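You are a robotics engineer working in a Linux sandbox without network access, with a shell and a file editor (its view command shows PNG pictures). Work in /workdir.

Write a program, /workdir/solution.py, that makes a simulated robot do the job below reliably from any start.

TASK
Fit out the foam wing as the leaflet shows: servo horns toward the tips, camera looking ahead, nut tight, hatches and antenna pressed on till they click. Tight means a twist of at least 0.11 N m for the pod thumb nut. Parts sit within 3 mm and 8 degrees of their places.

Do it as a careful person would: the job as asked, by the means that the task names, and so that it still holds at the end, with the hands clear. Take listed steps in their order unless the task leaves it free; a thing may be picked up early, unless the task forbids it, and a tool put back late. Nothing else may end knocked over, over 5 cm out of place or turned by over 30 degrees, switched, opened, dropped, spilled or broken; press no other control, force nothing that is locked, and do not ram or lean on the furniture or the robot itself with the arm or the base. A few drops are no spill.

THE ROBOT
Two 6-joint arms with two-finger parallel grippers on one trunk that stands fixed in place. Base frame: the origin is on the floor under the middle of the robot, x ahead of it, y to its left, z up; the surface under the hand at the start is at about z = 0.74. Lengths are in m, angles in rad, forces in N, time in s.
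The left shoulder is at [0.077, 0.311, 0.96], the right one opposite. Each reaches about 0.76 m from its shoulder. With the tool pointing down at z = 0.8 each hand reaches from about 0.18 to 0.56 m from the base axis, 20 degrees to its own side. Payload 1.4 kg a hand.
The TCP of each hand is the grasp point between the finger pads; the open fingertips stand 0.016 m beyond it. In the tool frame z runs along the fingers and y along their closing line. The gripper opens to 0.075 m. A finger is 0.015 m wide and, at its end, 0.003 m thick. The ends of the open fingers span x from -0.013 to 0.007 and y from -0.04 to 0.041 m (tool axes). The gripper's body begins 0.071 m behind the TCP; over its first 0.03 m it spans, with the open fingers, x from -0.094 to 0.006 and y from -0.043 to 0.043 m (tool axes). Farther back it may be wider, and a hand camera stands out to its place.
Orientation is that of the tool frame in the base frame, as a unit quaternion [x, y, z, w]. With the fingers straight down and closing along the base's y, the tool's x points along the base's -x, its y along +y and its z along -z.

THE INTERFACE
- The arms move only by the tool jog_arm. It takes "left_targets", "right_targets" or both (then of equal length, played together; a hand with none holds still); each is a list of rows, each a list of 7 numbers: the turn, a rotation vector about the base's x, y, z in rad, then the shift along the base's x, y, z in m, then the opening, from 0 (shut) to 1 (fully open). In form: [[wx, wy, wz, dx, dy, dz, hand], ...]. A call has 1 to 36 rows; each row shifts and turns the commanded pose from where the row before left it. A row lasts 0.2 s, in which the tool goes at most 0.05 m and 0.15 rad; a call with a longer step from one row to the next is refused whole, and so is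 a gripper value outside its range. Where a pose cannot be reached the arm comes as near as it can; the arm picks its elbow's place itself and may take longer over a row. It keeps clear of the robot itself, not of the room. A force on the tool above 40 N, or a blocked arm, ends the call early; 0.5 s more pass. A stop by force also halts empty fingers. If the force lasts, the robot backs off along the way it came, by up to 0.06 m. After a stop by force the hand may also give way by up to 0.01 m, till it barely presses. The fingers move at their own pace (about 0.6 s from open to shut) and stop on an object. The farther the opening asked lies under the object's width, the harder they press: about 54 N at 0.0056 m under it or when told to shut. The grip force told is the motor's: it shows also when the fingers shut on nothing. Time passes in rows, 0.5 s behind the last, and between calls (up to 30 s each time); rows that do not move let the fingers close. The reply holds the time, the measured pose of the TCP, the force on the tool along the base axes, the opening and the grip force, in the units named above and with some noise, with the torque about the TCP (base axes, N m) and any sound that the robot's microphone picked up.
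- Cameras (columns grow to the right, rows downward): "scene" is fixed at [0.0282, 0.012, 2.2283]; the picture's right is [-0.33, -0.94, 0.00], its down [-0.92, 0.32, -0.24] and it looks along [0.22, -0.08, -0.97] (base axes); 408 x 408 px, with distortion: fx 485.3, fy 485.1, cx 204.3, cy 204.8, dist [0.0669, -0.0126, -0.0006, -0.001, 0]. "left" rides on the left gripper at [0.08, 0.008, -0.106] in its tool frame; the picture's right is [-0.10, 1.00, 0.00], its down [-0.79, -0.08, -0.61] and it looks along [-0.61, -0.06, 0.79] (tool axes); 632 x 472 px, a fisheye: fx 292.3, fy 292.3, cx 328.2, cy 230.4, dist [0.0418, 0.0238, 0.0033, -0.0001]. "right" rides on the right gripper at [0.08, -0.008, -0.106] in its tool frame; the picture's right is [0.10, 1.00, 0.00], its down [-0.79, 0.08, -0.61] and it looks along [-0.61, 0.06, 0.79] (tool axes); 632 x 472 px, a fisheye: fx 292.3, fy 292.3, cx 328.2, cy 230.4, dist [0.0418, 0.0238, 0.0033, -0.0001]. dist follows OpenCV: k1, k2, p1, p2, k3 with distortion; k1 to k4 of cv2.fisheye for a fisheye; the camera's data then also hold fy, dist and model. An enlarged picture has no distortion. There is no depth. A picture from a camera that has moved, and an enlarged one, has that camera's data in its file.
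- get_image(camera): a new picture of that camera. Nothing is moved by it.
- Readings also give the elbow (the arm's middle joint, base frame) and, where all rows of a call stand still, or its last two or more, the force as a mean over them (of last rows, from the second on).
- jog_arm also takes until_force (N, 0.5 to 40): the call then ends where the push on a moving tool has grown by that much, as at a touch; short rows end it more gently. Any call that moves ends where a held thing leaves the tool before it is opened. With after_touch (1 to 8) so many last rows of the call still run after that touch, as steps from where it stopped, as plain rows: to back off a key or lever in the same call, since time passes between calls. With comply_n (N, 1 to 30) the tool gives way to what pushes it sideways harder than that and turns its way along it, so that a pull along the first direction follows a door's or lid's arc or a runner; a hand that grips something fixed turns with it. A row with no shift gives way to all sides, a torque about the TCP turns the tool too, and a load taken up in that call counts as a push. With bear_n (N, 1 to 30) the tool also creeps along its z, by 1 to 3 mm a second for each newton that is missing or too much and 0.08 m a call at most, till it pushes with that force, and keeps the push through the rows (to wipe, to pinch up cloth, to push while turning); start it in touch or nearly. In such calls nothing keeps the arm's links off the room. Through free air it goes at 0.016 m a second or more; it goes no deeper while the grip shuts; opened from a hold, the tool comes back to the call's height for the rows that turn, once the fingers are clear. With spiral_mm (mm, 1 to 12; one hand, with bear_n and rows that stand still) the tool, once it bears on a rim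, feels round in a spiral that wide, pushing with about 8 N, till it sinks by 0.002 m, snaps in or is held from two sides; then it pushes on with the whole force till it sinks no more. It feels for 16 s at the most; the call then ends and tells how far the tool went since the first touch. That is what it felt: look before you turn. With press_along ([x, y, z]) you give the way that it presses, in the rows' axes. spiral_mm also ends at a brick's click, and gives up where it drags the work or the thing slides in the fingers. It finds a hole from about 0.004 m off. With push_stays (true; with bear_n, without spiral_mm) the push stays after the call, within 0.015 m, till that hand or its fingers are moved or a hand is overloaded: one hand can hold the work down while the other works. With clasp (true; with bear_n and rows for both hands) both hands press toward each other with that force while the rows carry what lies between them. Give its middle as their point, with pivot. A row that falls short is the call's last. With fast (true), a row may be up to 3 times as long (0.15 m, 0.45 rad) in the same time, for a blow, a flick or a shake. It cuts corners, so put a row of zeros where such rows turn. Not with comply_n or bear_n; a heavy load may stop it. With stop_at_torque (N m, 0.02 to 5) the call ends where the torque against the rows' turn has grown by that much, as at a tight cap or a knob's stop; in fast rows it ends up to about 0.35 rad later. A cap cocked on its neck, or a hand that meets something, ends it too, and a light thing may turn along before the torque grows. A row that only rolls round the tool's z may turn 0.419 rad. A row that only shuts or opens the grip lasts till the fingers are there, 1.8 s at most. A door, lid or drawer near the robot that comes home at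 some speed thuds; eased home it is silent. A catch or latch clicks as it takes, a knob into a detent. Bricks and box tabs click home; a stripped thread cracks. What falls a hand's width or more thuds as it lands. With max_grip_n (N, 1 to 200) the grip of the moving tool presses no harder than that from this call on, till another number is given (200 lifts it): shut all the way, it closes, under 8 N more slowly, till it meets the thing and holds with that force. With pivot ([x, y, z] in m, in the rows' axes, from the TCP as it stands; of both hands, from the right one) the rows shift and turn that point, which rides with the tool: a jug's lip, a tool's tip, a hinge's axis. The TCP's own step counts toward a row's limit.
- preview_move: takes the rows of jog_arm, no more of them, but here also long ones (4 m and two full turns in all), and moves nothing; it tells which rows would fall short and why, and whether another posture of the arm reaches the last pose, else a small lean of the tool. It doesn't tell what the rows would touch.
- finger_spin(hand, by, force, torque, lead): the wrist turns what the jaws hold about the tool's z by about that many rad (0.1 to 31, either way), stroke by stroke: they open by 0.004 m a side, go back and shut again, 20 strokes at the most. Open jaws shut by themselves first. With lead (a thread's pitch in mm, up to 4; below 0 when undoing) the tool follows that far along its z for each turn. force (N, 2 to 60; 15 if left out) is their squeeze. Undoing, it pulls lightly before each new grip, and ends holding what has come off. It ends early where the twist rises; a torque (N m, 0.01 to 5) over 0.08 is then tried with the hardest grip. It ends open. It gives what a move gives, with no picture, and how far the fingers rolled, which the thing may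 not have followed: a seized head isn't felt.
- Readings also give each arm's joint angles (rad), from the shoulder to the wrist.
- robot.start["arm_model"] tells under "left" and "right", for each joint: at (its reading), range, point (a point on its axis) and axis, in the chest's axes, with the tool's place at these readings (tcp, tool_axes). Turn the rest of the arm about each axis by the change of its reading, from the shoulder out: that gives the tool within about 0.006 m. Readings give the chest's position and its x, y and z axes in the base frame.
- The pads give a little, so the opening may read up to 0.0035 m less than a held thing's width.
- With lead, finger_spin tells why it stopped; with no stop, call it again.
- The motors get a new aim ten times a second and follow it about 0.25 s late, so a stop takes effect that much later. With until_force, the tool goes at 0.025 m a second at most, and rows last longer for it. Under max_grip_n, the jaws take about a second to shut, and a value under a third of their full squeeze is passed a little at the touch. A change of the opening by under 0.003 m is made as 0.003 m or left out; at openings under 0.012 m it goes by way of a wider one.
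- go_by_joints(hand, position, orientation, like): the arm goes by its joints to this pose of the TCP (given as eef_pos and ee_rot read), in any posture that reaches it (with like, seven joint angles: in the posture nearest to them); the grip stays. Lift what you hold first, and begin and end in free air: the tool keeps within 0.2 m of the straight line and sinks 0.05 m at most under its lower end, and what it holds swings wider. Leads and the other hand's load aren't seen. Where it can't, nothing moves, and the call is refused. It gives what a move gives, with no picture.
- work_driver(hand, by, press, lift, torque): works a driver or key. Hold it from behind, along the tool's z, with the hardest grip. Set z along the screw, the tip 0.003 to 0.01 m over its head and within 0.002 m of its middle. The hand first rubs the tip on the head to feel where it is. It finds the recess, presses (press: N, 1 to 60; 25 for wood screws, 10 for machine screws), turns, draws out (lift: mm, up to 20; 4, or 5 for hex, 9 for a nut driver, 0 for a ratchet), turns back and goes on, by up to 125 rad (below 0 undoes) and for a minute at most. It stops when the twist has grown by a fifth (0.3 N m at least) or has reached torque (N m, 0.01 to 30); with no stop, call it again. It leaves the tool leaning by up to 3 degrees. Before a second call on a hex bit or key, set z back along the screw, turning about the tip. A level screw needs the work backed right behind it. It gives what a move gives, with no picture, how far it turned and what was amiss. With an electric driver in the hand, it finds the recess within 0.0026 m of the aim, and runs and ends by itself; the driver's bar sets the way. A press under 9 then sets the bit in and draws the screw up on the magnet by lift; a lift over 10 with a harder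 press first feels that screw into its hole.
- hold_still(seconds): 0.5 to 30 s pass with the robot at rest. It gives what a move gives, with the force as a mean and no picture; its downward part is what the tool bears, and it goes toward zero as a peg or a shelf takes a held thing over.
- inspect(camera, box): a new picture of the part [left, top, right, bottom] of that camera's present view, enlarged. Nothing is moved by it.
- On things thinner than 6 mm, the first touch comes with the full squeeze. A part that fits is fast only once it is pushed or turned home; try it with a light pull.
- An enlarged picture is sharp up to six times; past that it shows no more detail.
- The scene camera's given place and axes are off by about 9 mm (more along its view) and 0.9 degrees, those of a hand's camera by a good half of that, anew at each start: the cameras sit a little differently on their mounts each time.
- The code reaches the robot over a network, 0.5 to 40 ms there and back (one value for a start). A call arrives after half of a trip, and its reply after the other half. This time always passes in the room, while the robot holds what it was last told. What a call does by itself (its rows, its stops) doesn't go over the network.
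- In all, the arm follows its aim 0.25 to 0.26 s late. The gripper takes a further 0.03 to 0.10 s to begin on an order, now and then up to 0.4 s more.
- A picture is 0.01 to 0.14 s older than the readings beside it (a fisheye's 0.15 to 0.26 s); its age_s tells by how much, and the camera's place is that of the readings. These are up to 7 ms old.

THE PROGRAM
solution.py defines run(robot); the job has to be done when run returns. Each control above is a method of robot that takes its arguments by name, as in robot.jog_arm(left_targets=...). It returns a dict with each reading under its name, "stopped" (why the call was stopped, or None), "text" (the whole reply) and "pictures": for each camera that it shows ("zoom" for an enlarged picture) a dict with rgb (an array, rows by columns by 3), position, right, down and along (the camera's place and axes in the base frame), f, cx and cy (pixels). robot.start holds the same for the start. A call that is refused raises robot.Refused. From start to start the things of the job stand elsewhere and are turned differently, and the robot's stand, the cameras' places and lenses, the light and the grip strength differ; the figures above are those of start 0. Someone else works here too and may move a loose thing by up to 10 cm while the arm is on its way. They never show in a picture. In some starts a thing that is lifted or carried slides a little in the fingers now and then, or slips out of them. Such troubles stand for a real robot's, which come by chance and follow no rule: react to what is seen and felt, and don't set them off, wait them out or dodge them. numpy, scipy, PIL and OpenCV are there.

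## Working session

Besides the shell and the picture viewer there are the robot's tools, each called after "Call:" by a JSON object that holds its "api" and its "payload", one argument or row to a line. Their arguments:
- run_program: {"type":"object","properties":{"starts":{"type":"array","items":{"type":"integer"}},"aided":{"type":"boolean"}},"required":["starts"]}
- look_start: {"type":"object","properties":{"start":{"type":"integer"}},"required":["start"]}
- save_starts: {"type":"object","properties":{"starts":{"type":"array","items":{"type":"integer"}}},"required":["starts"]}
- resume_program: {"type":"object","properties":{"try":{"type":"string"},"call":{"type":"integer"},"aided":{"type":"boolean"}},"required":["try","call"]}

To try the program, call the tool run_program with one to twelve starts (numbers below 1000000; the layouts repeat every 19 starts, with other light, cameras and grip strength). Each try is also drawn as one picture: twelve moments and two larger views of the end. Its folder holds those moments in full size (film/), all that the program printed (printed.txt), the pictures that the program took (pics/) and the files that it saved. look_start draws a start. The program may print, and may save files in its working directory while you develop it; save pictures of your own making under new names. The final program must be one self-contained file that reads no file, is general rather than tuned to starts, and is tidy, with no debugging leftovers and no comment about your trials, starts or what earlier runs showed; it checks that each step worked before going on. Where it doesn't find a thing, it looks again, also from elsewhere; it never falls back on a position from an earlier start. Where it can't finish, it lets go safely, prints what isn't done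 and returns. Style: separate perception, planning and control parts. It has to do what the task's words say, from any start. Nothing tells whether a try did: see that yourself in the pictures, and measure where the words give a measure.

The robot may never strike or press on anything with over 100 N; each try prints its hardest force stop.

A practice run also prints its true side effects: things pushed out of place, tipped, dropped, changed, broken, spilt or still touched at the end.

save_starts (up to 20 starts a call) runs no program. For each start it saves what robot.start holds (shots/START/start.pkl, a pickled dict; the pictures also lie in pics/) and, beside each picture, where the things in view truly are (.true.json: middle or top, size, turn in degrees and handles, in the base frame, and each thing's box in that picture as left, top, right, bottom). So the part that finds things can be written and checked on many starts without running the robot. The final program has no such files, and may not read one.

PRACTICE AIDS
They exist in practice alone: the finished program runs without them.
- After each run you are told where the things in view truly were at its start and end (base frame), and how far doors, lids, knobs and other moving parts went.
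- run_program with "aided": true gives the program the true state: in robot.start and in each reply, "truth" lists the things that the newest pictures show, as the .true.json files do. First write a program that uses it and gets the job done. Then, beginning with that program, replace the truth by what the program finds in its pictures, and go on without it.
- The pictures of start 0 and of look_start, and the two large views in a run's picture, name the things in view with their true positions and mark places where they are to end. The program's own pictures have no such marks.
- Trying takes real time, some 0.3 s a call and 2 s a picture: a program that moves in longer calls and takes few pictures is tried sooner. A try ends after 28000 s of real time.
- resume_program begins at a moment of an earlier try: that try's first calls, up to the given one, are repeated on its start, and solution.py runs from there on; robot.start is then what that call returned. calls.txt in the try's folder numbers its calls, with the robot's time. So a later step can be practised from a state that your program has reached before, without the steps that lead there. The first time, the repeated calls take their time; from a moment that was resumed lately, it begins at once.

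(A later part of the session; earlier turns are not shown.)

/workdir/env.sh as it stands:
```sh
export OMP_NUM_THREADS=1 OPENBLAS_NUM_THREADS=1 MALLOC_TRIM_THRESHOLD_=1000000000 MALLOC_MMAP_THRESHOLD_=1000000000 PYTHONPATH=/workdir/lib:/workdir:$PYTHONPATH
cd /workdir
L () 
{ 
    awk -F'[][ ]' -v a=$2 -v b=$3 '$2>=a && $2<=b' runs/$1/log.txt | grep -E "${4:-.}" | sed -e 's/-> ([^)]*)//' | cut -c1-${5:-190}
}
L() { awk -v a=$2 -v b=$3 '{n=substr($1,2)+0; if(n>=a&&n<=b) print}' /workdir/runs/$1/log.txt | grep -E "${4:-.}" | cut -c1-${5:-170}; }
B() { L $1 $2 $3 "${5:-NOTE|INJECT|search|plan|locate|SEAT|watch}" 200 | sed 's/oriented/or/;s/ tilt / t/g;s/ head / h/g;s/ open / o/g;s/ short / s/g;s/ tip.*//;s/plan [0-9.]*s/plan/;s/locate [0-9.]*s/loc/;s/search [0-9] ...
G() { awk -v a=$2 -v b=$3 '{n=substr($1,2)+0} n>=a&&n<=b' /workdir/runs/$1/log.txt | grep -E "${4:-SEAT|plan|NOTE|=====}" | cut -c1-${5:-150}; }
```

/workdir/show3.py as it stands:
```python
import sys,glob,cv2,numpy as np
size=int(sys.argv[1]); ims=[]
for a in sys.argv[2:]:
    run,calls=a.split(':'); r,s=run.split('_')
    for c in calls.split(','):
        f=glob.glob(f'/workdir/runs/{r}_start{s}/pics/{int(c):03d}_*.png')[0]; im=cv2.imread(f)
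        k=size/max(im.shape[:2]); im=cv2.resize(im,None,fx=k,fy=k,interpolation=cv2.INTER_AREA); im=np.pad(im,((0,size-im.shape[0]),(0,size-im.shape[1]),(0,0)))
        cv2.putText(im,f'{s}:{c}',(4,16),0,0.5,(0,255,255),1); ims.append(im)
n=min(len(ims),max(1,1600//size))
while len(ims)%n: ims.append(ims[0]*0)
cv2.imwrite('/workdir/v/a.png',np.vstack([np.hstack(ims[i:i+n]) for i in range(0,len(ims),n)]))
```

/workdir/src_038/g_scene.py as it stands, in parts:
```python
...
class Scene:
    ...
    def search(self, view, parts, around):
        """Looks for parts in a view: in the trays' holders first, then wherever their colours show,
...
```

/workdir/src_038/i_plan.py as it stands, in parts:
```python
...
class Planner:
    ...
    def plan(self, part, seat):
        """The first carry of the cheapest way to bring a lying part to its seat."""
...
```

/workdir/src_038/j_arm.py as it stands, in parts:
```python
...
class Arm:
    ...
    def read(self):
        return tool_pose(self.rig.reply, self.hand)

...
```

View /workdir/v/a.png

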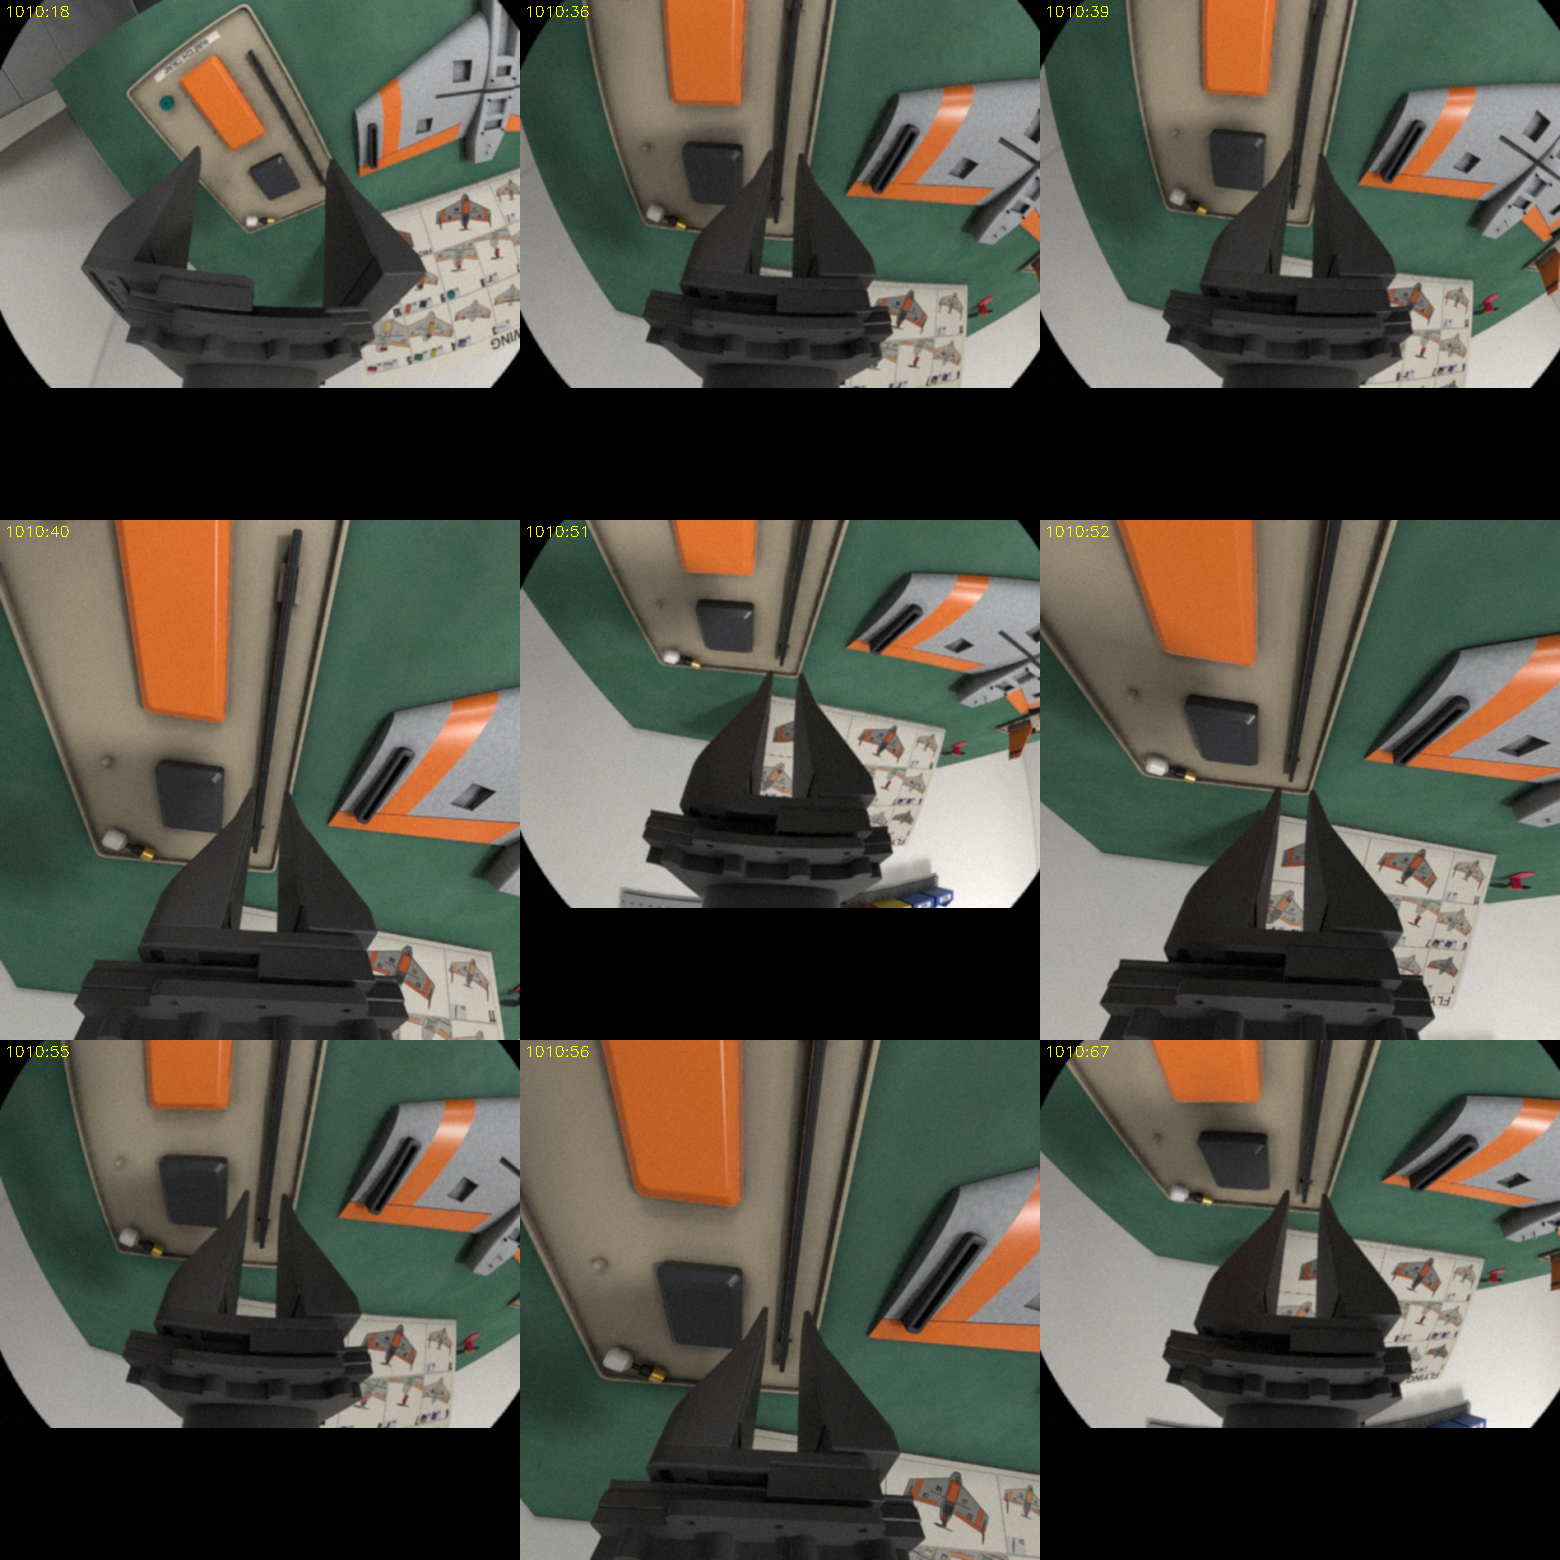

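```bash
cd /workdir; source env.sh; ls runs/038_start1011/pics/*zoom.png | sed 's/.*\///; s/_zoom.png//' | tr '\n' ' '; grep -h "plan.* spar" runs/037*/log.txt | cut -c1-170 | head -14
```

```text
004 008 009 013 014 019 023 024 046 056 060 065 082 087 099 1006 1009 1013 102 1032 1036 1048 1051 1055 1072 1076 1079 1087 1090 1098 1100 1104 1107 1115 1118 1126 1128 1131 1134 1142 1145 1148 114 1156 1159 118 123 136 139 151 155 158 166 170 179 189 192 202 206 211 221 224 236 239 249 252 261 265 273 276 288 291 295 298 300 302 306 317 327 331 335 343 346 349 361 365 368 378 389 392 404 408 412 424 427 437 441 445 453 456 464 468 472 481 484 487 495 498 501 504 513 518 526 529 532 538 543 552 593 608 624 630 641 644 647 652 655 658 662 665 670 673 676 679 683 686 694 697 700 703 706 713 716 719 722 726 733 736 740 748 759 762 765 770 773 776 779 782 787 790 793 796 799 803 807 814 817 820 823 826 830 833 841 844 847 850 853 860 863 871 874 882 885 894 897 900 907 910 921 929 938 941 946 949 957 961 969 972 982 986 991 995 [26 44s] plan 2.6s spar spar 2.4 right tilt 0 head 11 open 14 short 0.0 > right tilt 0 head 90 open 12 short 13.5 tip (0.0 -1.0 5.6) w 5.0
[32 48s] plan 2.9s spar spar 2.4 right tilt 0 head -4 open 14 short 0.0 > right tilt 0 head 90 open 12 short 13.5 tip (0.0 -1.0 5.6) w 5.0
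[33 50s] plan 1.2s spar spar 2.4 right tilt 0 head -1 open 14 short 0.0 > right tilt 0 head 90 open 12 short 13.5 tip (0.0 -1.0 5.6) w 5.0
[31 50s] plan 2.5s spar spar 2.4 right tilt 0 head -5 open 14 short 0.0 > right tilt 0 head 89 open 12 short 13.5 tip (0.0 -1.0 5.6) w 5.0
[24 45s] plan 5.7s spar spar 2.4 right tilt 0 head 8 open 14 short 0.0 > right tilt 0 head 92 open 12 short 13.5 tip (0.0 -1.0 5.6) w 5.0
[34 55s] plan 5.1s spar spar 2.4 right tilt 0 head 1 open 14 short 0.0 > right tilt 0 head 90 open 12 short 13.5 tip (0.0 -1.0 5.6) w 5.0
[16 24s] plan 1.5s spar spar 2.4 right tilt 0 head 8 open 14 short 0.0 > right tilt 0 head 91 open 12 short 13.5 tip (0.0 -1.0 5.6) w 5.0
[32 47s] plan 1.2s spar spar 2.4 right tilt 0 head -2 open 14 short 0.0 > right tilt 0 head 92 open 12 short 13.5 tip (0.0 -1.0 5.6) w 5.0
[52 73s] plan 0.9s spar spar 2.4 right tilt 0 head 2 open 14 short 0.0 > right tilt 0 head 90 open 12 short 13.5 tip (0.0 -1.0 5.6) w 5.0
[27 44s] plan 1.1s spar spar 2.4 right tilt 0 head 1 open 14 short 0.0 > right tilt 0 head 90 open 12 short 13.5 tip (0.0 -1.0 5.6) w 5.0
[16 24s] plan 6.0s spar spar 2.4 right tilt 0 head -11 open 14 short 0.0 > right tilt 0 head 88 open 12 short 13.5 tip (0.0 -1.0 5.6) w 5.0
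[44 63s] plan 1.7s spar spar 2.4 right tilt 0 head -1 open 14 short 0.0 > right tilt 0 head 90 open 12 short 13.5 tip (0.0 -1.0 5.6) w 5.0
```

View /workdir/runs/038_start1011/film.png

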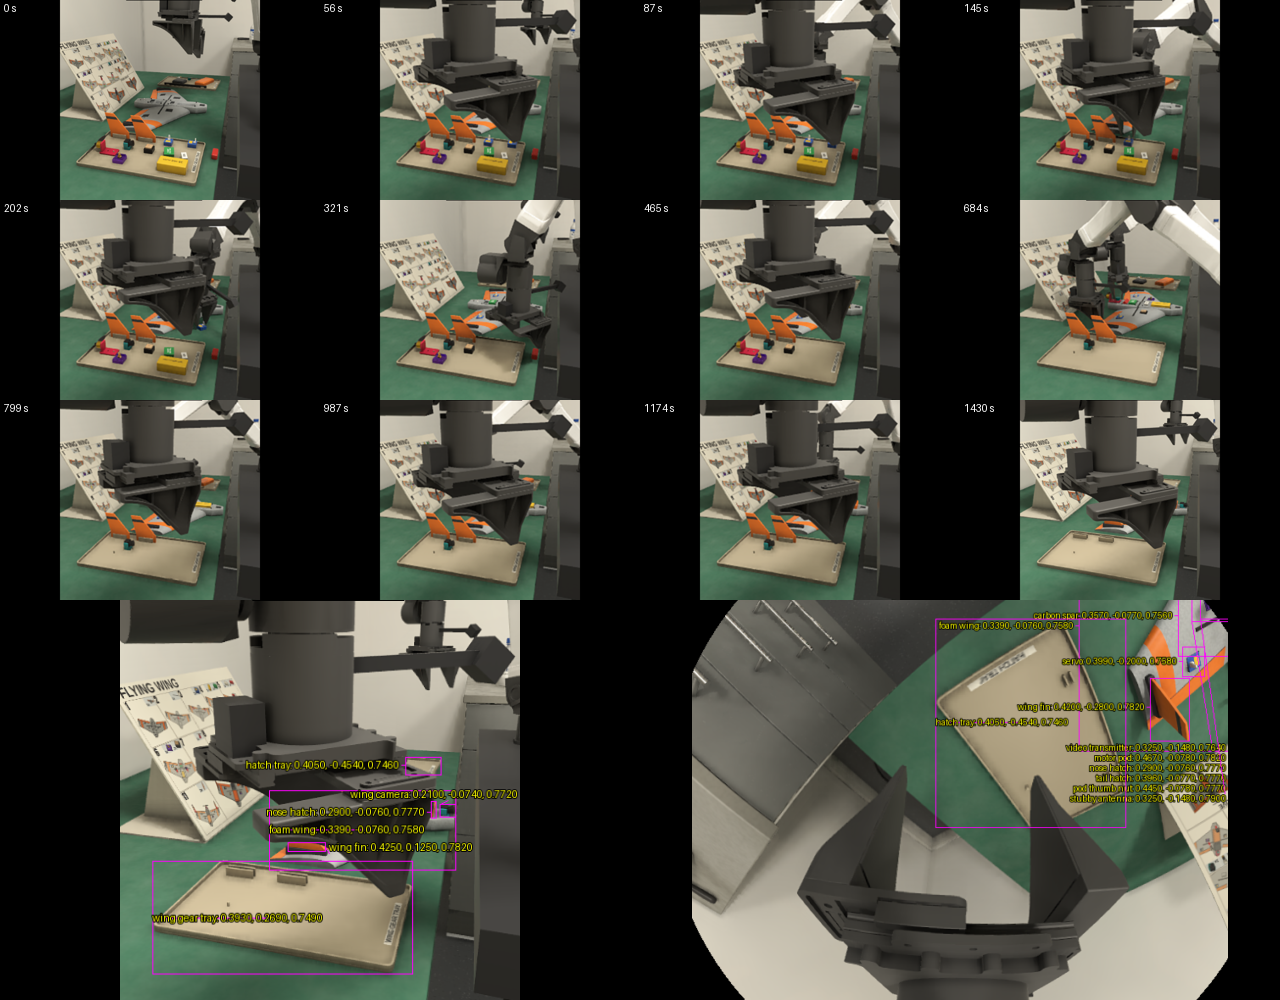

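```bash
cd /workdir; source env.sh; cat > t41.py <<'EOT'
import re,glob,sys,collections
W=collections.defaultdict(list)
for f in sorted(glob.glob('runs/03[157]_start*/log.txt')):
    L=open(f).read().split('\n'); plan=None; prevw={}
    for l in L:
        m=re.search(r'plan \S+ (.*?) (table|\w+ ?\w*) [\d.]+ (left|right) tilt.* w ([\d.]+)',l)
        if m: plan=(l.split('s ',2)[2][:12] if 0 else m[1][:10],m[3][0].upper(),float(m[4]))
        m=re.search(r'\] ([LR]) 1r \(0.0 0.0 0.0\).* w([\d.]+)',l)
        if m and plan and m[1]==plan[1] and abs(float(m[2])-plan[2])<6 and float(m[2])<plan[2]+3:
            W[(plan[0],round(plan[2]))].append(float(m[2])-plan[2]); plan=None
for k,v in sorted(W.items()):
    if len(v)>3: v=sorted(v); print(k,len(v),['%.1f'%x for x in v[:3]],'%.1f'%v[len(v)//2],['%.1f'%x for x in v[-3:]])
EOT
python3 t41.py; python3 show3.py 400 038_1011:365,368,378,389,392,404,408,412,593,624,641,644,647,655,679,686
```

```text
('antenna', 18) 69 ['-1.8', '-1.7', '-1.6'] -1.4 ['-1.2', '-1.1', '-1.1']
('antenna', 45) 4 ['0.0', '0.1', '0.1'] 0.1 ['0.1', '0.1', '0.2']
('autopilot', 26) 20 ['-1.4', '-1.3', '-1.3'] -1.1 ['-0.9', '-0.9', '-0.8']
('autopilot', 36) 7 ['-1.2', '-1.2', '-1.2'] -1.1 ['-1.1', '-1.1', '-1.1']
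('battery', 34) 31 ['-1.0', '-1.0', '-0.9'] -0.8 ['-0.7', '-0.7', '-0.5']
('camera', 23) 31 ['-1.2', '-1.2', '-1.2'] -1.1 ['-0.9', '-0.9', '-0.9']
('left', 23) 4 ['-1.2', '-1.1', '-1.1'] -1.1 ['-1.1', '-1.1', '-0.9']
('left fin', 4) 26 ['-1.1', '-1.1', '-1.0'] -0.9 ['-0.8', '-0.8', '-0.8']
('left servo', 23) 21 ['-1.2', '-1.2', '-1.2'] -1.0 ['-0.1', '-0.1', '0.0']
('left servo', 24) 9 ['-1.4', '-1.3', '-1.3'] -1.3 ['-1.2', '-1.1', '-1.1']
('motor driv', 15) 12 ['-1.2', '-1.2', '-1.2'] -1.1 ['-1.0', '-1.0', '-0.9']
('motor driv', 36) 17 ['-1.3', '-1.3', '-1.2'] -1.1 ['-1.0', '-1.0', '-0.9']
('motor pod', 22) 28 ['-1.0', '-1.0', '-1.0'] -0.9 ['-0.7', '-0.7', '-0.7']
('nose hatch', 54) 27 ['-1.1', '-1.0', '-1.0'] -0.9 ['-0.8', '-0.8', '-0.8']
('radio rece', 14) 22 ['-1.3', '-1.3', '-1.3'] -1.1 ['-1.0', '-1.0', '-1.0']
('radio rece', 28) 8 ['-1.3', '-1.2', '-1.2'] -1.2 ['-1.1', '-1.1', '-1.0']
('right', 23) 4 ['-1.1', '-1.1', '-1.1'] -1.1 ['-1.1', '-1.1', '-0.9']
('right fin', 4) 26 ['-1.1', '-1.1', '-1.0'] -0.9 ['-0.8', '-0.8', '-0.8']
('right serv', 23) 14 ['-1.4', '-1.3', '-1.3'] -1.2 ['-1.1', '-1.0', '-1.0']
('right serv', 24) 17 ['-1.4', '-1.4', '-1.3'] -1.2 ['-1.0', '-1.0', '-1.0']
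('satellite ', 24) 29 ['-1.3', '-1.2', '-1.2'] -1.1 ['-1.0', '-1.0', '-1.0']
('spar', 5) 28 ['-1.3', '-1.3', '-1.2'] -1.1 ['-1.0', '-1.0', '-1.0']
('tail hatch', 54) 27 ['-1.2', '-1.1', '-1.1'] -1.0 ['-0.9', '-0.8', '-0.8']
('thumb nut', 18) 28 ['-1.8', '-1.7', '-1.6'] -0.9 ['-0.6', '-0.5', '-0.4']
('video tran', 28) 28 ['-1.5', '-1.4', '-1.4'] -1.2 ['-1.0', '-1.0', '-1.0']
```

View /workdir/v/a.png

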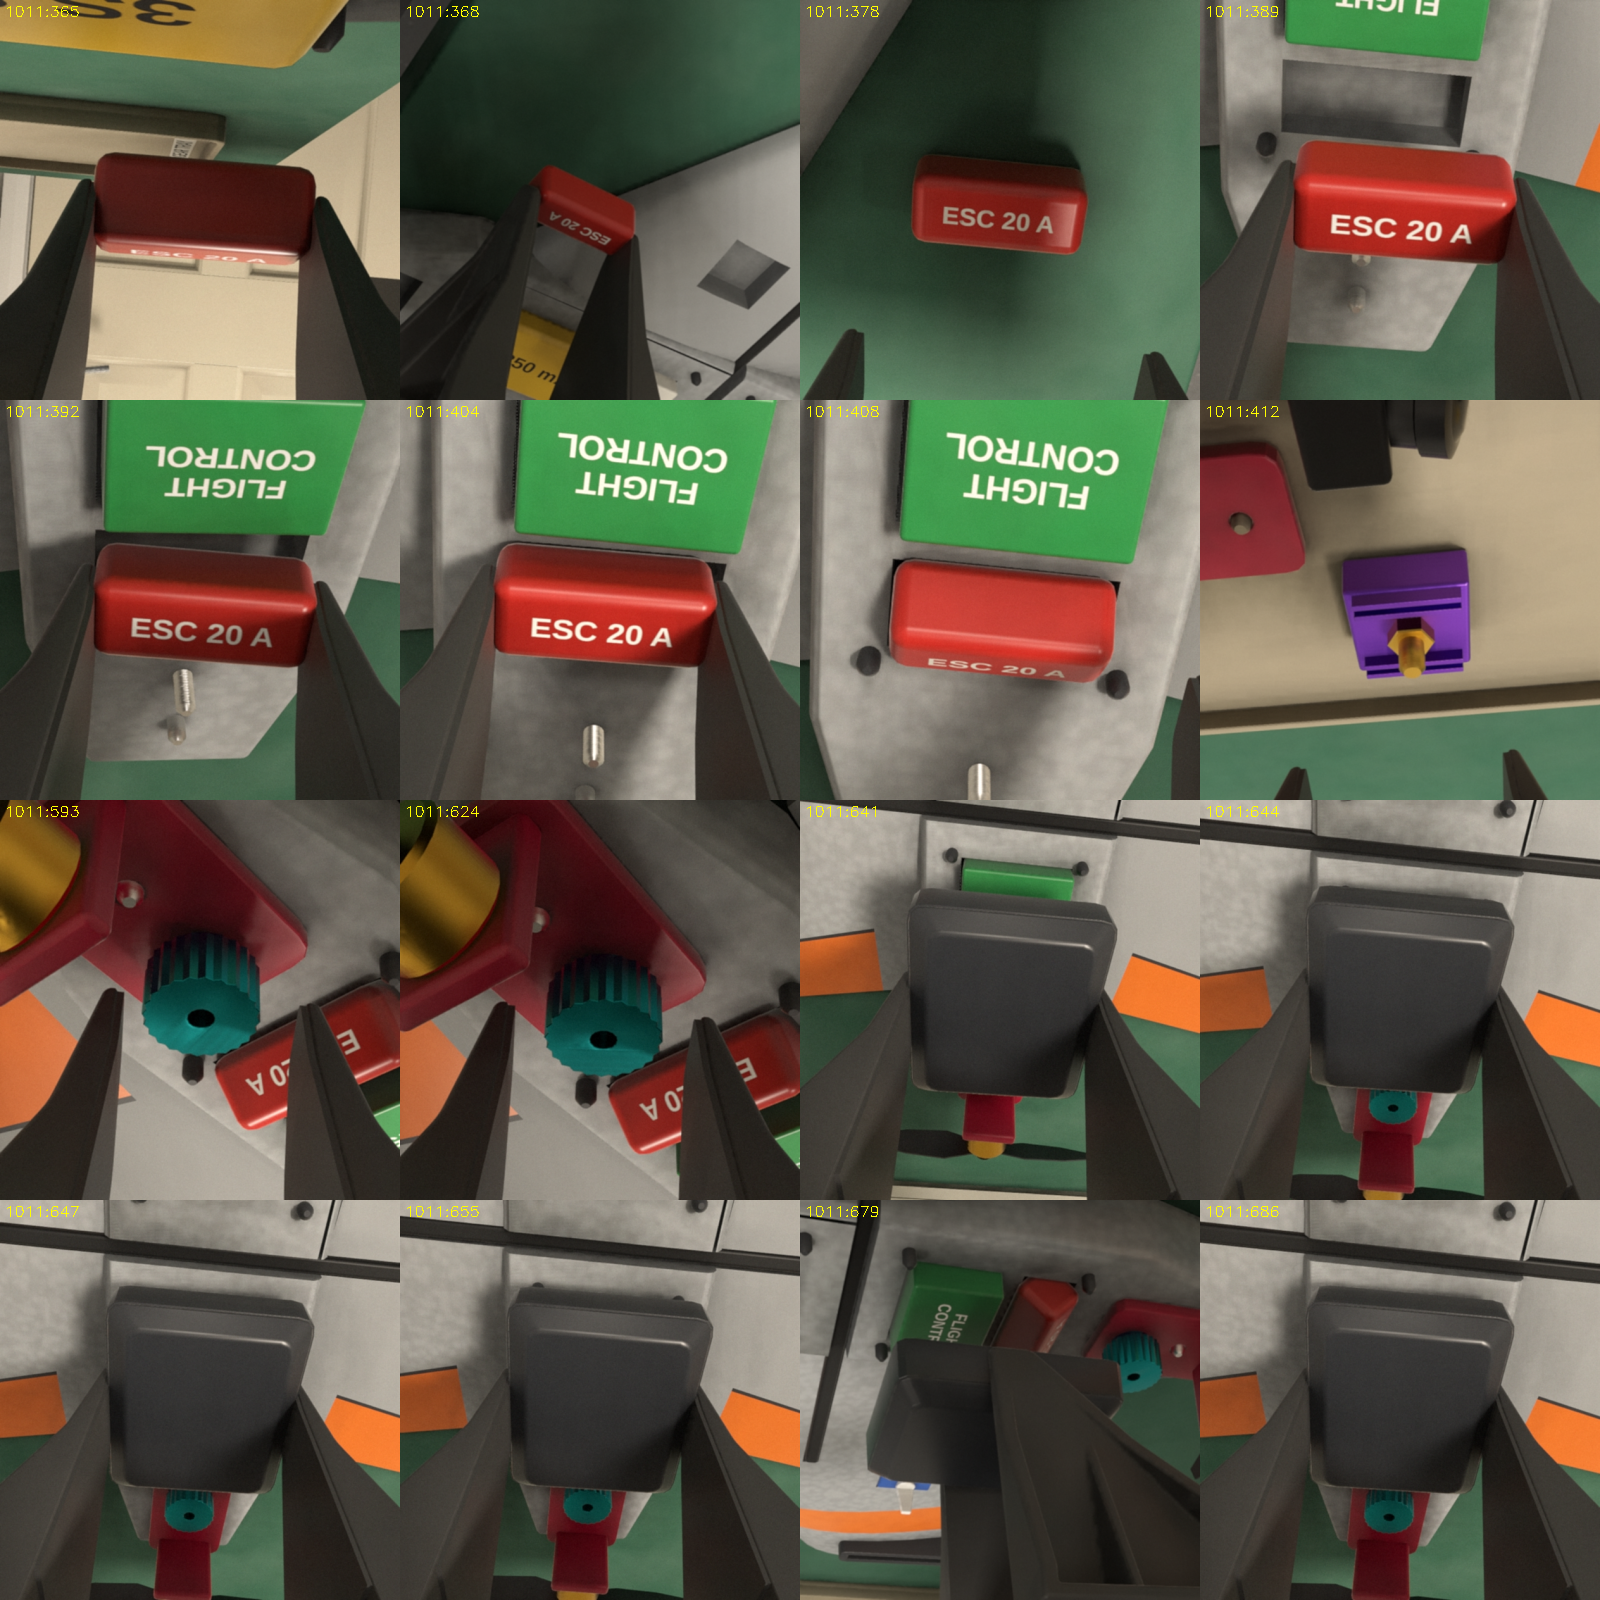

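```bash
cd /workdir; source env.sh; sed -n 1,135p src/g_scene.py
```

```text
# ======================================================================================
# Perception: what is known of the scene
# ======================================================================================


@dataclass(eq=False)
class Part:
    name: str                   # of its kind
    bearer: str = None          # a hand, or the wing or tray that it lies on or near; None while it is not found
    frame: np.ndarray = None    # its pose in the bearer's frame
    score: float = 0.0          # how well it has been seen where it is
    seat: Seat = None           # where it has been put in
    lost_at: np.ndarray = None  # where it was last known to be
    taken_from: np.ndarray = None   # where it lay before it was picked up
    gripped: np.ndarray = None      # its pose in the tool's frame when it was picked up
    blank: list = field(default_factory=list)       # the directions of its faces that showed no lettering
    oriented: bool = False      # whether it is known which face has the lettering
    obscure: bool = False       # whether it has to be moved before that can be told
    clicked: bool = False       # whether it was heard to click home
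    in_doubt: bool = False      # whether it seems to have slipped in the fingers
    missed: int = 0             # how often the whole table was searched for it in vain
    askew: bool = False         # whether it has to be taken out of its seat again

    @property
    def kind(self):
        return KINDS[self.name]

    @property
    def lies(self):
        return self.bearer is not None and self.bearer not in HANDS


def camera_pose(shot):
    left, _, right = np.linalg.svd(np.array([shot["right"], shot["down"], shot["along"]], float).T)
    return pose(np.array(shot["position"]) * 1000, left @ right)


def tool_pose(reply, hand):
    return pose(np.array(reply[f"{hand}_eef_pos"]) * 1000, Rotation.from_quat(reply[f"{hand}_ee_rot"]).as_matrix())


PADS = shift(0, 0, TIP - 4)                     # where the fingers pinch a part
IN_PLANE = np.array([1, 0, 1, 0, 1, 0])         # the ways in which a part can slip between them
SLIPS = [np.array([x, 0, z, 0, angle * DEG, 0]) for x, z in ((0, 0), (0, 5), (-5, 0), (5, 0))
         for angle in (0, -12, 12, -25, 25, -40, 40)]


def slipped(frame, slip):
    return PADS @ from_step(slip) @ inv(PADS) @ frame


def slip_between(frame, other):
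    """The slip that takes a held part nearest to another pose in the tool's frame."""
    return as_step(inv(PADS) @ other @ inv(frame) @ PADS) * IN_PLANE


def held_doubt(frame, slide, swing):
    """The covariance of a held part's pose, to which the pads leave little freedom across them."""
    carry = adjoint(inv(frame) @ PADS)
    return carry @ spread((slide, 0.6, slide), (0.6, swing, 0.6)) @ carry.T


def nearest_symmetry(kind, frame, other):
    """The turn of a part in one pose that brings it nearest to another pose."""
    return min(kind.symmetries, key=lambda symmetry: gap(frame @ symmetry, other)[1])


def misfit(kind, seat, frame):
    """How a part with this pose in the wing lies off its seat, as a step in the wing's axes."""
    home = seat.frame @ nearest_symmetry(kind, seat.frame, frame)
    foot = np.r_[0, 0, 0 if frame[2, 2] > 0 else kind.shape.high[2]]
    return np.r_[apply(frame, foot) - apply(home, foot), rotvec(frame @ inv(home))]


def standing_out(part, points):
    """How far some points of a part in a seat lie over their places."""
    home = part.seat.frame @ nearest_symmetry(part.kind, part.seat.frame, part.frame)
    return (apply(part.frame, points) - apply(home, points))[:, 2]


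def sits_well(part):
    """Whether a part is down in its seat.  One that lies level in a pocket cannot but be on the floor."""
    off = misfit(part.kind, part.seat, part.frame)
    level = part.seat.fit == "pocket" and np.linalg.norm(off[3:5]) < 5 * DEG and off[2] < 3.3
    return (level or standing_out(part, part.kind.shape.corners).max() < 2.3) and np.linalg.norm(off[:2]) < 2


def ways_to_sit(kind, seat, home, eye):
    """The (pose, covariance) in which a part may be found in its seat, and then stuck on the way there."""
    low, high = kind.shape.low, kind.shape.high
    if seat.fit == "thread":
        yield from ((shift(0, 0, height) @ home, spread((0.2, 0.2, 3), 0.3)) for height in (0.5, 4))
        return
    yield home, resting_doubt(kind, home, 0.6, 1, 2, 2)
    stuck = [shift(0, 0, share * seat.rim) @ home for share in (0.5, 1)]
    if seat.fit == "pocket":
        sight = eye - home[:3, 3]
        stuck += [shift(*aside, seat.rim) @ home for aside in [seat.rim * sight[:2] / sight[2], *circle(0, 0, 0, 6, 8)[:, :2]]]
    for foot, axis in (((low[0], 0, 0), -Y), ((high[0], 0, 0), Y), ((0, low[1], 0), X), ((0, high[1], 0), -X)):
        angles = np.minimum(np.array([1, 0.5]) * seat.rim / np.abs(np.cross(axis, Z) @ (high - low)), 0.5)
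        stuck += [home @ shift(*foot) @ turn(axis, angle) @ shift(*-np.array(foot)) for angle in angles]
    yield from ((frame, resting_doubt(kind, frame, 1.5, 2, 2, 4)) for frame in stuck)


class Scene:
    """Where the wing, the trays, the leaflet and the parts are."""

    def __init__(self, calibration, nominal_mounts):
        self.calibration, self.nominal_mounts = calibration, nominal_mounts
        self.parts = [Part(seat.kind) for seat in SEATS]
        self.balance = {}
        self.leaflet = None
        self.leaflet_votes = -np.sum(((LEAFLET_STEPS - (205, 0, 0)) / (30, 100, 15)) ** 2, 1)
        self.wing_seen = False      # whether the latest view bore out the wing's place

    @property
    def wing(self):
        return self.calibration.place("wing")

    def where(self, part):
        return self.calibration.place(part.bearer) @ part.frame

    def lay(self, part, frame):
        """Notes that a part lies in this pose."""
        middle = apply(frame, part.kind.shape.middle)
        on_wing = self.floor(middle) > TABLE + TRAY_FLOOR or not self.trays()
        part.bearer = "wing" if on_wing else min(self.trays(), key=lambda pair: gap(pair[1], frame)[0])[0].name
        part.frame = inv(self.calibration.place(part.bearer)) @ frame

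    def lose(self, part, point):
        part.bearer, part.seat, part.score, part.lost_at = None, None, 0.0, point

    def load(self, hand):
        return next((part for part in self.parts if part.bearer == hand), None)
```

```bash
cd /workdir; source env.sh; sed -n 143,360p src/g_scene.py; sed -n 408,440p src/g_scene.py
```

```text
    def trays(self):
        return [(tray, self.calibration.place(tray.name)) for tray in TRAYS.values() if tray.name in self.calibration.known]

    def holders(self):
        """The kinds of part that the trays have holders for, each with its pose there."""
        return [(name, place @ frame) for tray, place in self.trays() for name, frame in tray.holders]

    def holder_of(self, part):
        """The pose that a tray's holder gives a part that stands in it, or None."""
        frame = self.where(part)
        places = [place @ nearest_symmetry(part.kind, place, frame) for name, place in self.holders() if name == part.name]
        return next((place for place in places if max(gap(place, frame) * np.array([1, 40])) < 7), None)

    def empty_holders(self):
        return [(name, frame) for name, frame in self.holders() if all(gap(other, frame)[0] > 12 for _, other in self.lying())]

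    def presume(self, parts):
        """Takes those of some parts that have not been seen well elsewhere to stand in their holders."""
        for name, frame in self.empty_holders():
            unsure = [part for part in parts if part.name == name and (not part.lies or part.score < SURE and self.holder_of(part) is None)]
            if unsure:
                self.lay(min(unsure, key=lambda part: part.score), frame)

    def furniture(self):
        """The (shape, pose) of all that is not a part."""
        things = [(SHELF, np.eye(4))] + [(tray.body, frame) for tray, frame in self.trays()]
        things += [(WING_BODY, self.wing)] if "wing" in self.calibration.known else []
        return things + ([(LEAFLET, self.leaflet)] if self.leaflet is not None else [])

    def floor(self, point):
        """The height of what a part near this point would lie on."""
        for _, frame in self.trays():
            if np.all(np.abs(apply(inv(frame), point)[:2]) < TRAY.high[:2]):
                return TABLE + TRAY_FLOOR
        things = [(WING_BODY, self.wing)] + [(part.kind.shape, self.where(part)) for part in self.parts
                                             if part.seat and not part.kind.slender]
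        depths = [shape.entries(apply(inv(frame), (*point[:2], TABLE + 100)), -frame[2:3, :3]).min() for shape, frame in things]
        return TABLE + 100 - min(*depths, 100)

    def ground(self, point, eye):
        """The height of what a part would lie on that is seen toward this point."""
        floor = self.floor(point)
        return self.floor(eye + (point - eye) * (floor + 8 - eye[2]) / (point[2] - eye[2]))

    def blockers(self, point, radius, *left_out):
        """The (shape, pose, margin) of what may hide the things around a point."""
        shelf = [(SHELF, np.eye(4), 3)] if point[0] - radius < SHELF.high[0] + 30 else []
        return shelf + [(shape, frame, 1) for shape, frame in self.lying(*left_out)
                        if np.linalg.norm(apply(frame, shape.middle) - point) < radius + shape.extent]

    def observe(self, hand, shots, opening, others):
        """Makes a view of a hand's pictures and corrects the calibration by the wing and the trays in it.
        `others` are the (shape, pose) of the other arm."""
        read = camera_pose(shots[-1]) @ inv(self.nominal_mounts[hand])
        self.calibration.travel(hand, read)
        camera = self.calibration.camera(hand, read)
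        blockers = [(fingers(round(opening)), inv(self.calibration.mounts[hand]), 1)]
        blockers += [(shape, inv(camera) @ frame, 3) for shape, frame in others if (inv(camera) @ frame)[2, 3] > 60]
        view = View([Picture(shot, self.balance.get(hand, (1, 1, 1))) for shot in shots], camera, blockers, hand, read)
        if part := self.load(hand):
            self.follow_load(view, part)
        self.wing_seen = "wing" in self.calibration.known and self.register(view, "wing", WING)
        for tray, frame in self.trays():
            if np.linalg.norm((frame - view.camera)[:2, 3]) < 270:      # from farther off, its rim is too fine
                self.register(view, tray.name, TRAY)
        return view

    def register(self, view, name, shape):
        """Fits the wing or a tray about where it is thought to be; tells whether it is there."""
        frame = self.calibration.place(name)
        doubt = 4 * self.calibration.doubt(view.hand, view.read, frame, name) + spread(1, 0.3)
        error = math.sqrt(np.trace(doubt[:3, :3]) + np.trace(doubt[3:, 3:]) * 100 ** 2)
        blockers = self.blockers(frame[:3, 3], shape.extent)
        fit = view.fit(shape, frame, doubt, [reach for reach in (12, 6) if reach < 1.5 * error] + [3, 1.5, 1], blockers)
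        for offset in ((0, 0, 0), (14, 0, 0), (-14, 0, 0), (0, 14, 0), (0, -14, 0), (0, 0, 12), (0, 0, -12)):
            if fit.seen > 200 and fit.support < 0.64:
                wider = doubt + spread((8, 8, 3), (0.5, 0.5, 3))
                other = view.fit(shape, frame @ shift(*offset), wider, (12, 6, 3, 1.5, 1), blockers, frame)
                fit = other if other.seen > 200 and other.support > fit.support + 0.05 else fit
        if fit.seen < 120 or fit.support < 0.6:
            return False
        self.calibration.learn(view.hand, view.read, name, inv(view.camera) @ fit.frame, fit.information)
        view.camera = self.calibration.camera(view.hand, view.read)
        return True

    def find_anew(self, view, name, side=0):
        """Searches a view for the wing, or for a tray on one side of it, without regard to where it was."""
        shape = WING if name == "wing" else TRAY
        frame, _ = search_wing(view) if name == "wing" else search_tray(view, self.wing, side)
        fit = view.fit(shape, frame, spread(20, 5), (18, 12, 6, 3, 1.5), self.blockers(frame[:3, 3], shape.extent))
        if fit.seen < 500 or fit.support < 0.6 or name != "wing" and abs(fit.frame[2, 3] - TABLE) > 18:
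            return False
        if name not in self.calibration.known:
            self.calibration.put(name, fit.frame)
        self.calibration.learn(view.hand, view.read, name, inv(view.camera) @ fit.frame, fit.information)
        view.camera = self.calibration.camera(view.hand, view.read)
        self.wing_seen |= name == "wing"
        return True

    def look_for_leaflet(self, view):
        """Adds what a view shows of the leaflet to what the earlier ones did."""
        if self.wing_seen:
            self.leaflet_votes += leaflet_votes(view, self.wing)
            self.leaflet = self.wing @ LEAFLET_PLACES[self.leaflet_votes.argmax()]

    def follow_load(self, view, part):
        """Measures how a hand holds its part."""
        mount = self.calibration.mount(view.hand)
        blockers = view.blockers + [(WING_BODY, inv(view.camera) @ self.wing, -1)]

        def fit_from(slip, slide, swing, reaches):
            guess = slipped(part.gripped, slip_between(part.gripped, part.frame) + slip)
            return fit_shape(view.pictures, part.kind.shape, inv(mount) @ guess, held_doubt(guess, slide, swing), reaches, blockers)

        def merit(fit):
            slip = slip_between(part.frame, mount @ fit.frame)
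            return fit.support - 0.01 * np.linalg.norm(slip[:3]) - 0.002 * abs(slip[4]) / DEG

        fit = fit_from(np.zeros(6), *((0.4, 0.7) if part.kind.slender else (1.5, 3)), (2.5, 1.2, 0.7))
        lowest = min(apply(view.camera @ fit.frame, part.kind.shape.corners), key=lambda corner: corner[2])
        if fit.support < part.score - 0.06 and not part.kind.thin and lowest[2] > self.floor(lowest) + 3:
            others = [fit_from(slip, 3, 8, (4, 2.5, 1.2, 0.7)) for slip in SLIPS]
            other = max((other for other in others if other.seen > 0.7 * fit.seen), key=merit, default=fit)
            part.in_doubt |= fit.support < 0.4 or merit(other) > merit(fit) + 0.02
            fit = other if merit(other) > merit(fit) + 0.02 else fit
        part.score = fit.support
        if fit.support > 0.4:
            part.frame = mount @ fit.frame
        view.blockers.append((part.kind.shape, inv(mount) @ part.frame, 1.5))

    def watch_load(self, view, part, tool, slack=0.0):
        """Measures from the side how far a part in the other hand has slipped; gives its pose if it showed.
        `slack` is how far, in mm, the two arms may be at odds."""
        view = View(view.pictures, view.camera, [entry for entry in view.blockers if entry[0] is not part.kind.shape])
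        blockers = self.blockers(tool[:3, 3], 120) + [(WING_BODY, self.wing, -1)]
        best = Fit(None, None)
        for guess in [part.frame] + [slipped(part.gripped, slip) for slip in SLIPS]:
            doubt = held_doubt(guess, 3, 6) + spread(slack, 0.4 * slack)
            fit = view.fit(part.kind.shape, tool @ guess, doubt, (5 + slack, 3, 1.5, 0.8), blockers)
            best = fit if fit.support > best.support + 0.03 else best
            if best.support > 0.75:
                break
        if best.support < 0.5:
            return None
        part.frame = slipped(part.frame, slip_between(part.frame, inv(tool) @ best.frame))
        part.in_doubt, part.score = False, 0.0
        return best.frame

    def locate(self, view, part, slack=16):
        """Finds a lying part anew near where it is thought to be; tells whether it is there."""
        kind, before = part.kind, self.where(part)
        point = apply(before, kind.spot)
        rest = view.behind(self.lying(part, *[other for other in self.parts if not other.seat]))
        score, frame = settle_on_edges(rest, kind, grounded(kind, before, self.floor(point), view.camera[:3, 3]))
        stands = score > LIKELY and part.kind.thin and gap(frame, before)[0] < 7 and self.holder_of(part) is not None
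        if not stands and (score < max(CERTAIN, part.score - 0.03) or not part.oriented):
            other = identify(rest, kind, point, self.floor(point), slack, thorough=True)
            score, frame = other if other[0] > score + 0.02 else (score, frame)
        if score < LIKELY:
            return False
        self.take_in(view, part, score, frame)
        self.read_marks(view, part)
        return True

    def finds(self, view, part):
        """Measures a part where it is thought to be, in a seat or not; tells whether it is there.
        At its slot, the spar cannot be told from that."""
        return (part.name == "spar" or self.check_seat(view, part)) if part.seat else self.locate(view, part)

    def right(self, part):
        """Takes a fin that leans in a socket or a holder to stand upright, as a grip will make it."""
        if part.seat and sits_well(part):
            part.frame = shift(0, 0, misfit(part.kind, part.seat, part.frame)[2]) @ part.seat.frame
        if (frame := self.holder_of(part)) is not None:
            self.lay(part, frame)

    def review(self, view, part):
        """Corrects the poses of the loose parts around a part."""
        for other in self.parts:
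            if other.lies and other is not part and not other.seat and gap(self.where(other), self.where(part))[0] < 130:
                frame, seen = self.where(other), view.behind(self.lying(other))
                if seen.colours(apply(frame, other.kind.shape.corners)[None])[1].mean() > 0.7:
                    score, frame = settle_on_edges(seen, other.kind, frame)
                    if score > SURE:
                        self.lay(other, frame)

    def take_in(self, view, part, score, frame):
        """Notes a part's pose.  Of the poses that look alike, it keeps the one that it has had, if any."""
        kind = part.kind
        frame = grounded(kind, frame, min(self.floor(frame[:3, 3]), TABLE + TRAY_FLOOR) - 1.5, view.camera[:3, 3], 0)
        alike = [frame @ a @ b for a in kind.lookalikes for b in kind.symmetries] if part.lies else []
        same = [other for other in alike if max(gap(other, self.where(part)) * np.array([1, 60])) < 15]
        if same:
            frame = min(same, key=lambda other: gap(other, self.where(part))[1])
        else:
            part.blank, part.oriented = [], False
        part.score = score
        self.lay(part, frame)

    def read_marks(self, view, part):
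        """Tells from a close view which of the poses that look alike is the true one, as far as it shows."""
        frames = [self.where(part) @ other for other in part.kind.lookalikes]
        if part.kind.ribbed and rib_contrast(view, frames[1]) > 1.5 * rib_contrast(view, frames[0]) + 0.15:
            self.lay(part, frames[1])
        if not part.kind.lettering:
            part.oriented = True
            return
        view = view.behind(self.lying(part))
        contrasts = [lettering_contrast(view, part.kind, frame) for frame in frames]
        if part.oriented and (contrasts[0] is None or contrasts[0] >= PRINT):
            return
        part.blank += [frame[:3, 2] for frame, contrast in zip(frames, contrasts) if contrast is not None and contrast < PRINT]
        printed = [frame for frame, contrast in zip(frames, contrasts) if contrast is not None and contrast >= PRINT]
        left = printed or [frame for frame in frames if all(frame[:3, 2] @ other < 0.8 for other in part.blank)] or frames[:1]
        self.lay(part, max(left, key=lambda frame: frame[2, 2]))
        part.oriented = len(left) == 1

    def check_seat(self, view, part):
                score, frame = identify(rest, part.kind, point, self.ground(point, view.camera[:3, 3]), slack)
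                if score > max(LIKELY, part.score) and not (part.name == "spar" and self.is_near(frame, SEATS[0])):
                    self.take_in(view, part, score, frame)
                if part.score > SURE:
                    break

    def views_for(self, view, part):
        """The view less what may be mistaken for a part, and the same less all else that has its colour.
        A part that has been lost may have fallen on the wing or on another part."""
        colour, strayed = part.kind.colour, part.lost_at is not None
        others = [(other.kind.shape, self.where(other)) for other in self.parts if other.lies and other is not part
                  and (other.seat or other.score >= SURE or other.name == part.name) and (other.kind.colour == colour or not strayed)]
        rest = view.behind(others + ([(LEAFLET, self.leaflet)] if self.leaflet is not None else []))
        marks = [(TRAY_LABEL, frame) for _, frame in self.trays()] if colour == "white" else []
        if not strayed or colour in WING_MARKS:
            marks.append((WING_MARKS[colour] if strayed else WING_BODY, self.wing))
        return rest, rest.behind(marks)

    def is_near(self, frame, seat):
        """Whether a part in this pose lies in a seat or at its mouth."""
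        off = misfit(KINDS[seat.kind], seat, inv(self.wing) @ frame)
        return np.linalg.norm(off[:2]) < 7 and np.linalg.norm(off[3:]) < 25 * DEG

    def fell_into(self, view, part, seat):
        """Tells whether a part that has left the fingers has ended in a seat, and notes it if so."""
        home = self.wing @ seat.frame
        near = self.is_near(self.where(part), seat) if part.lies else math.dist(part.lost_at[:2], home[:2, 3]) < 40
        if part.name == "spar" or not near:
            return False
        trial = replace(part, bearer="wing", frame=seat.frame, seat=seat)
        if self.check_seat(view, trial) and trial.score > 0.6 and colour_score(view, part.kind, self.where(trial)) > 0.3:
            part.bearer, part.frame, part.seat, part.score = "wing", trial.frame, seat, trial.score
        return part.seat is seat
```

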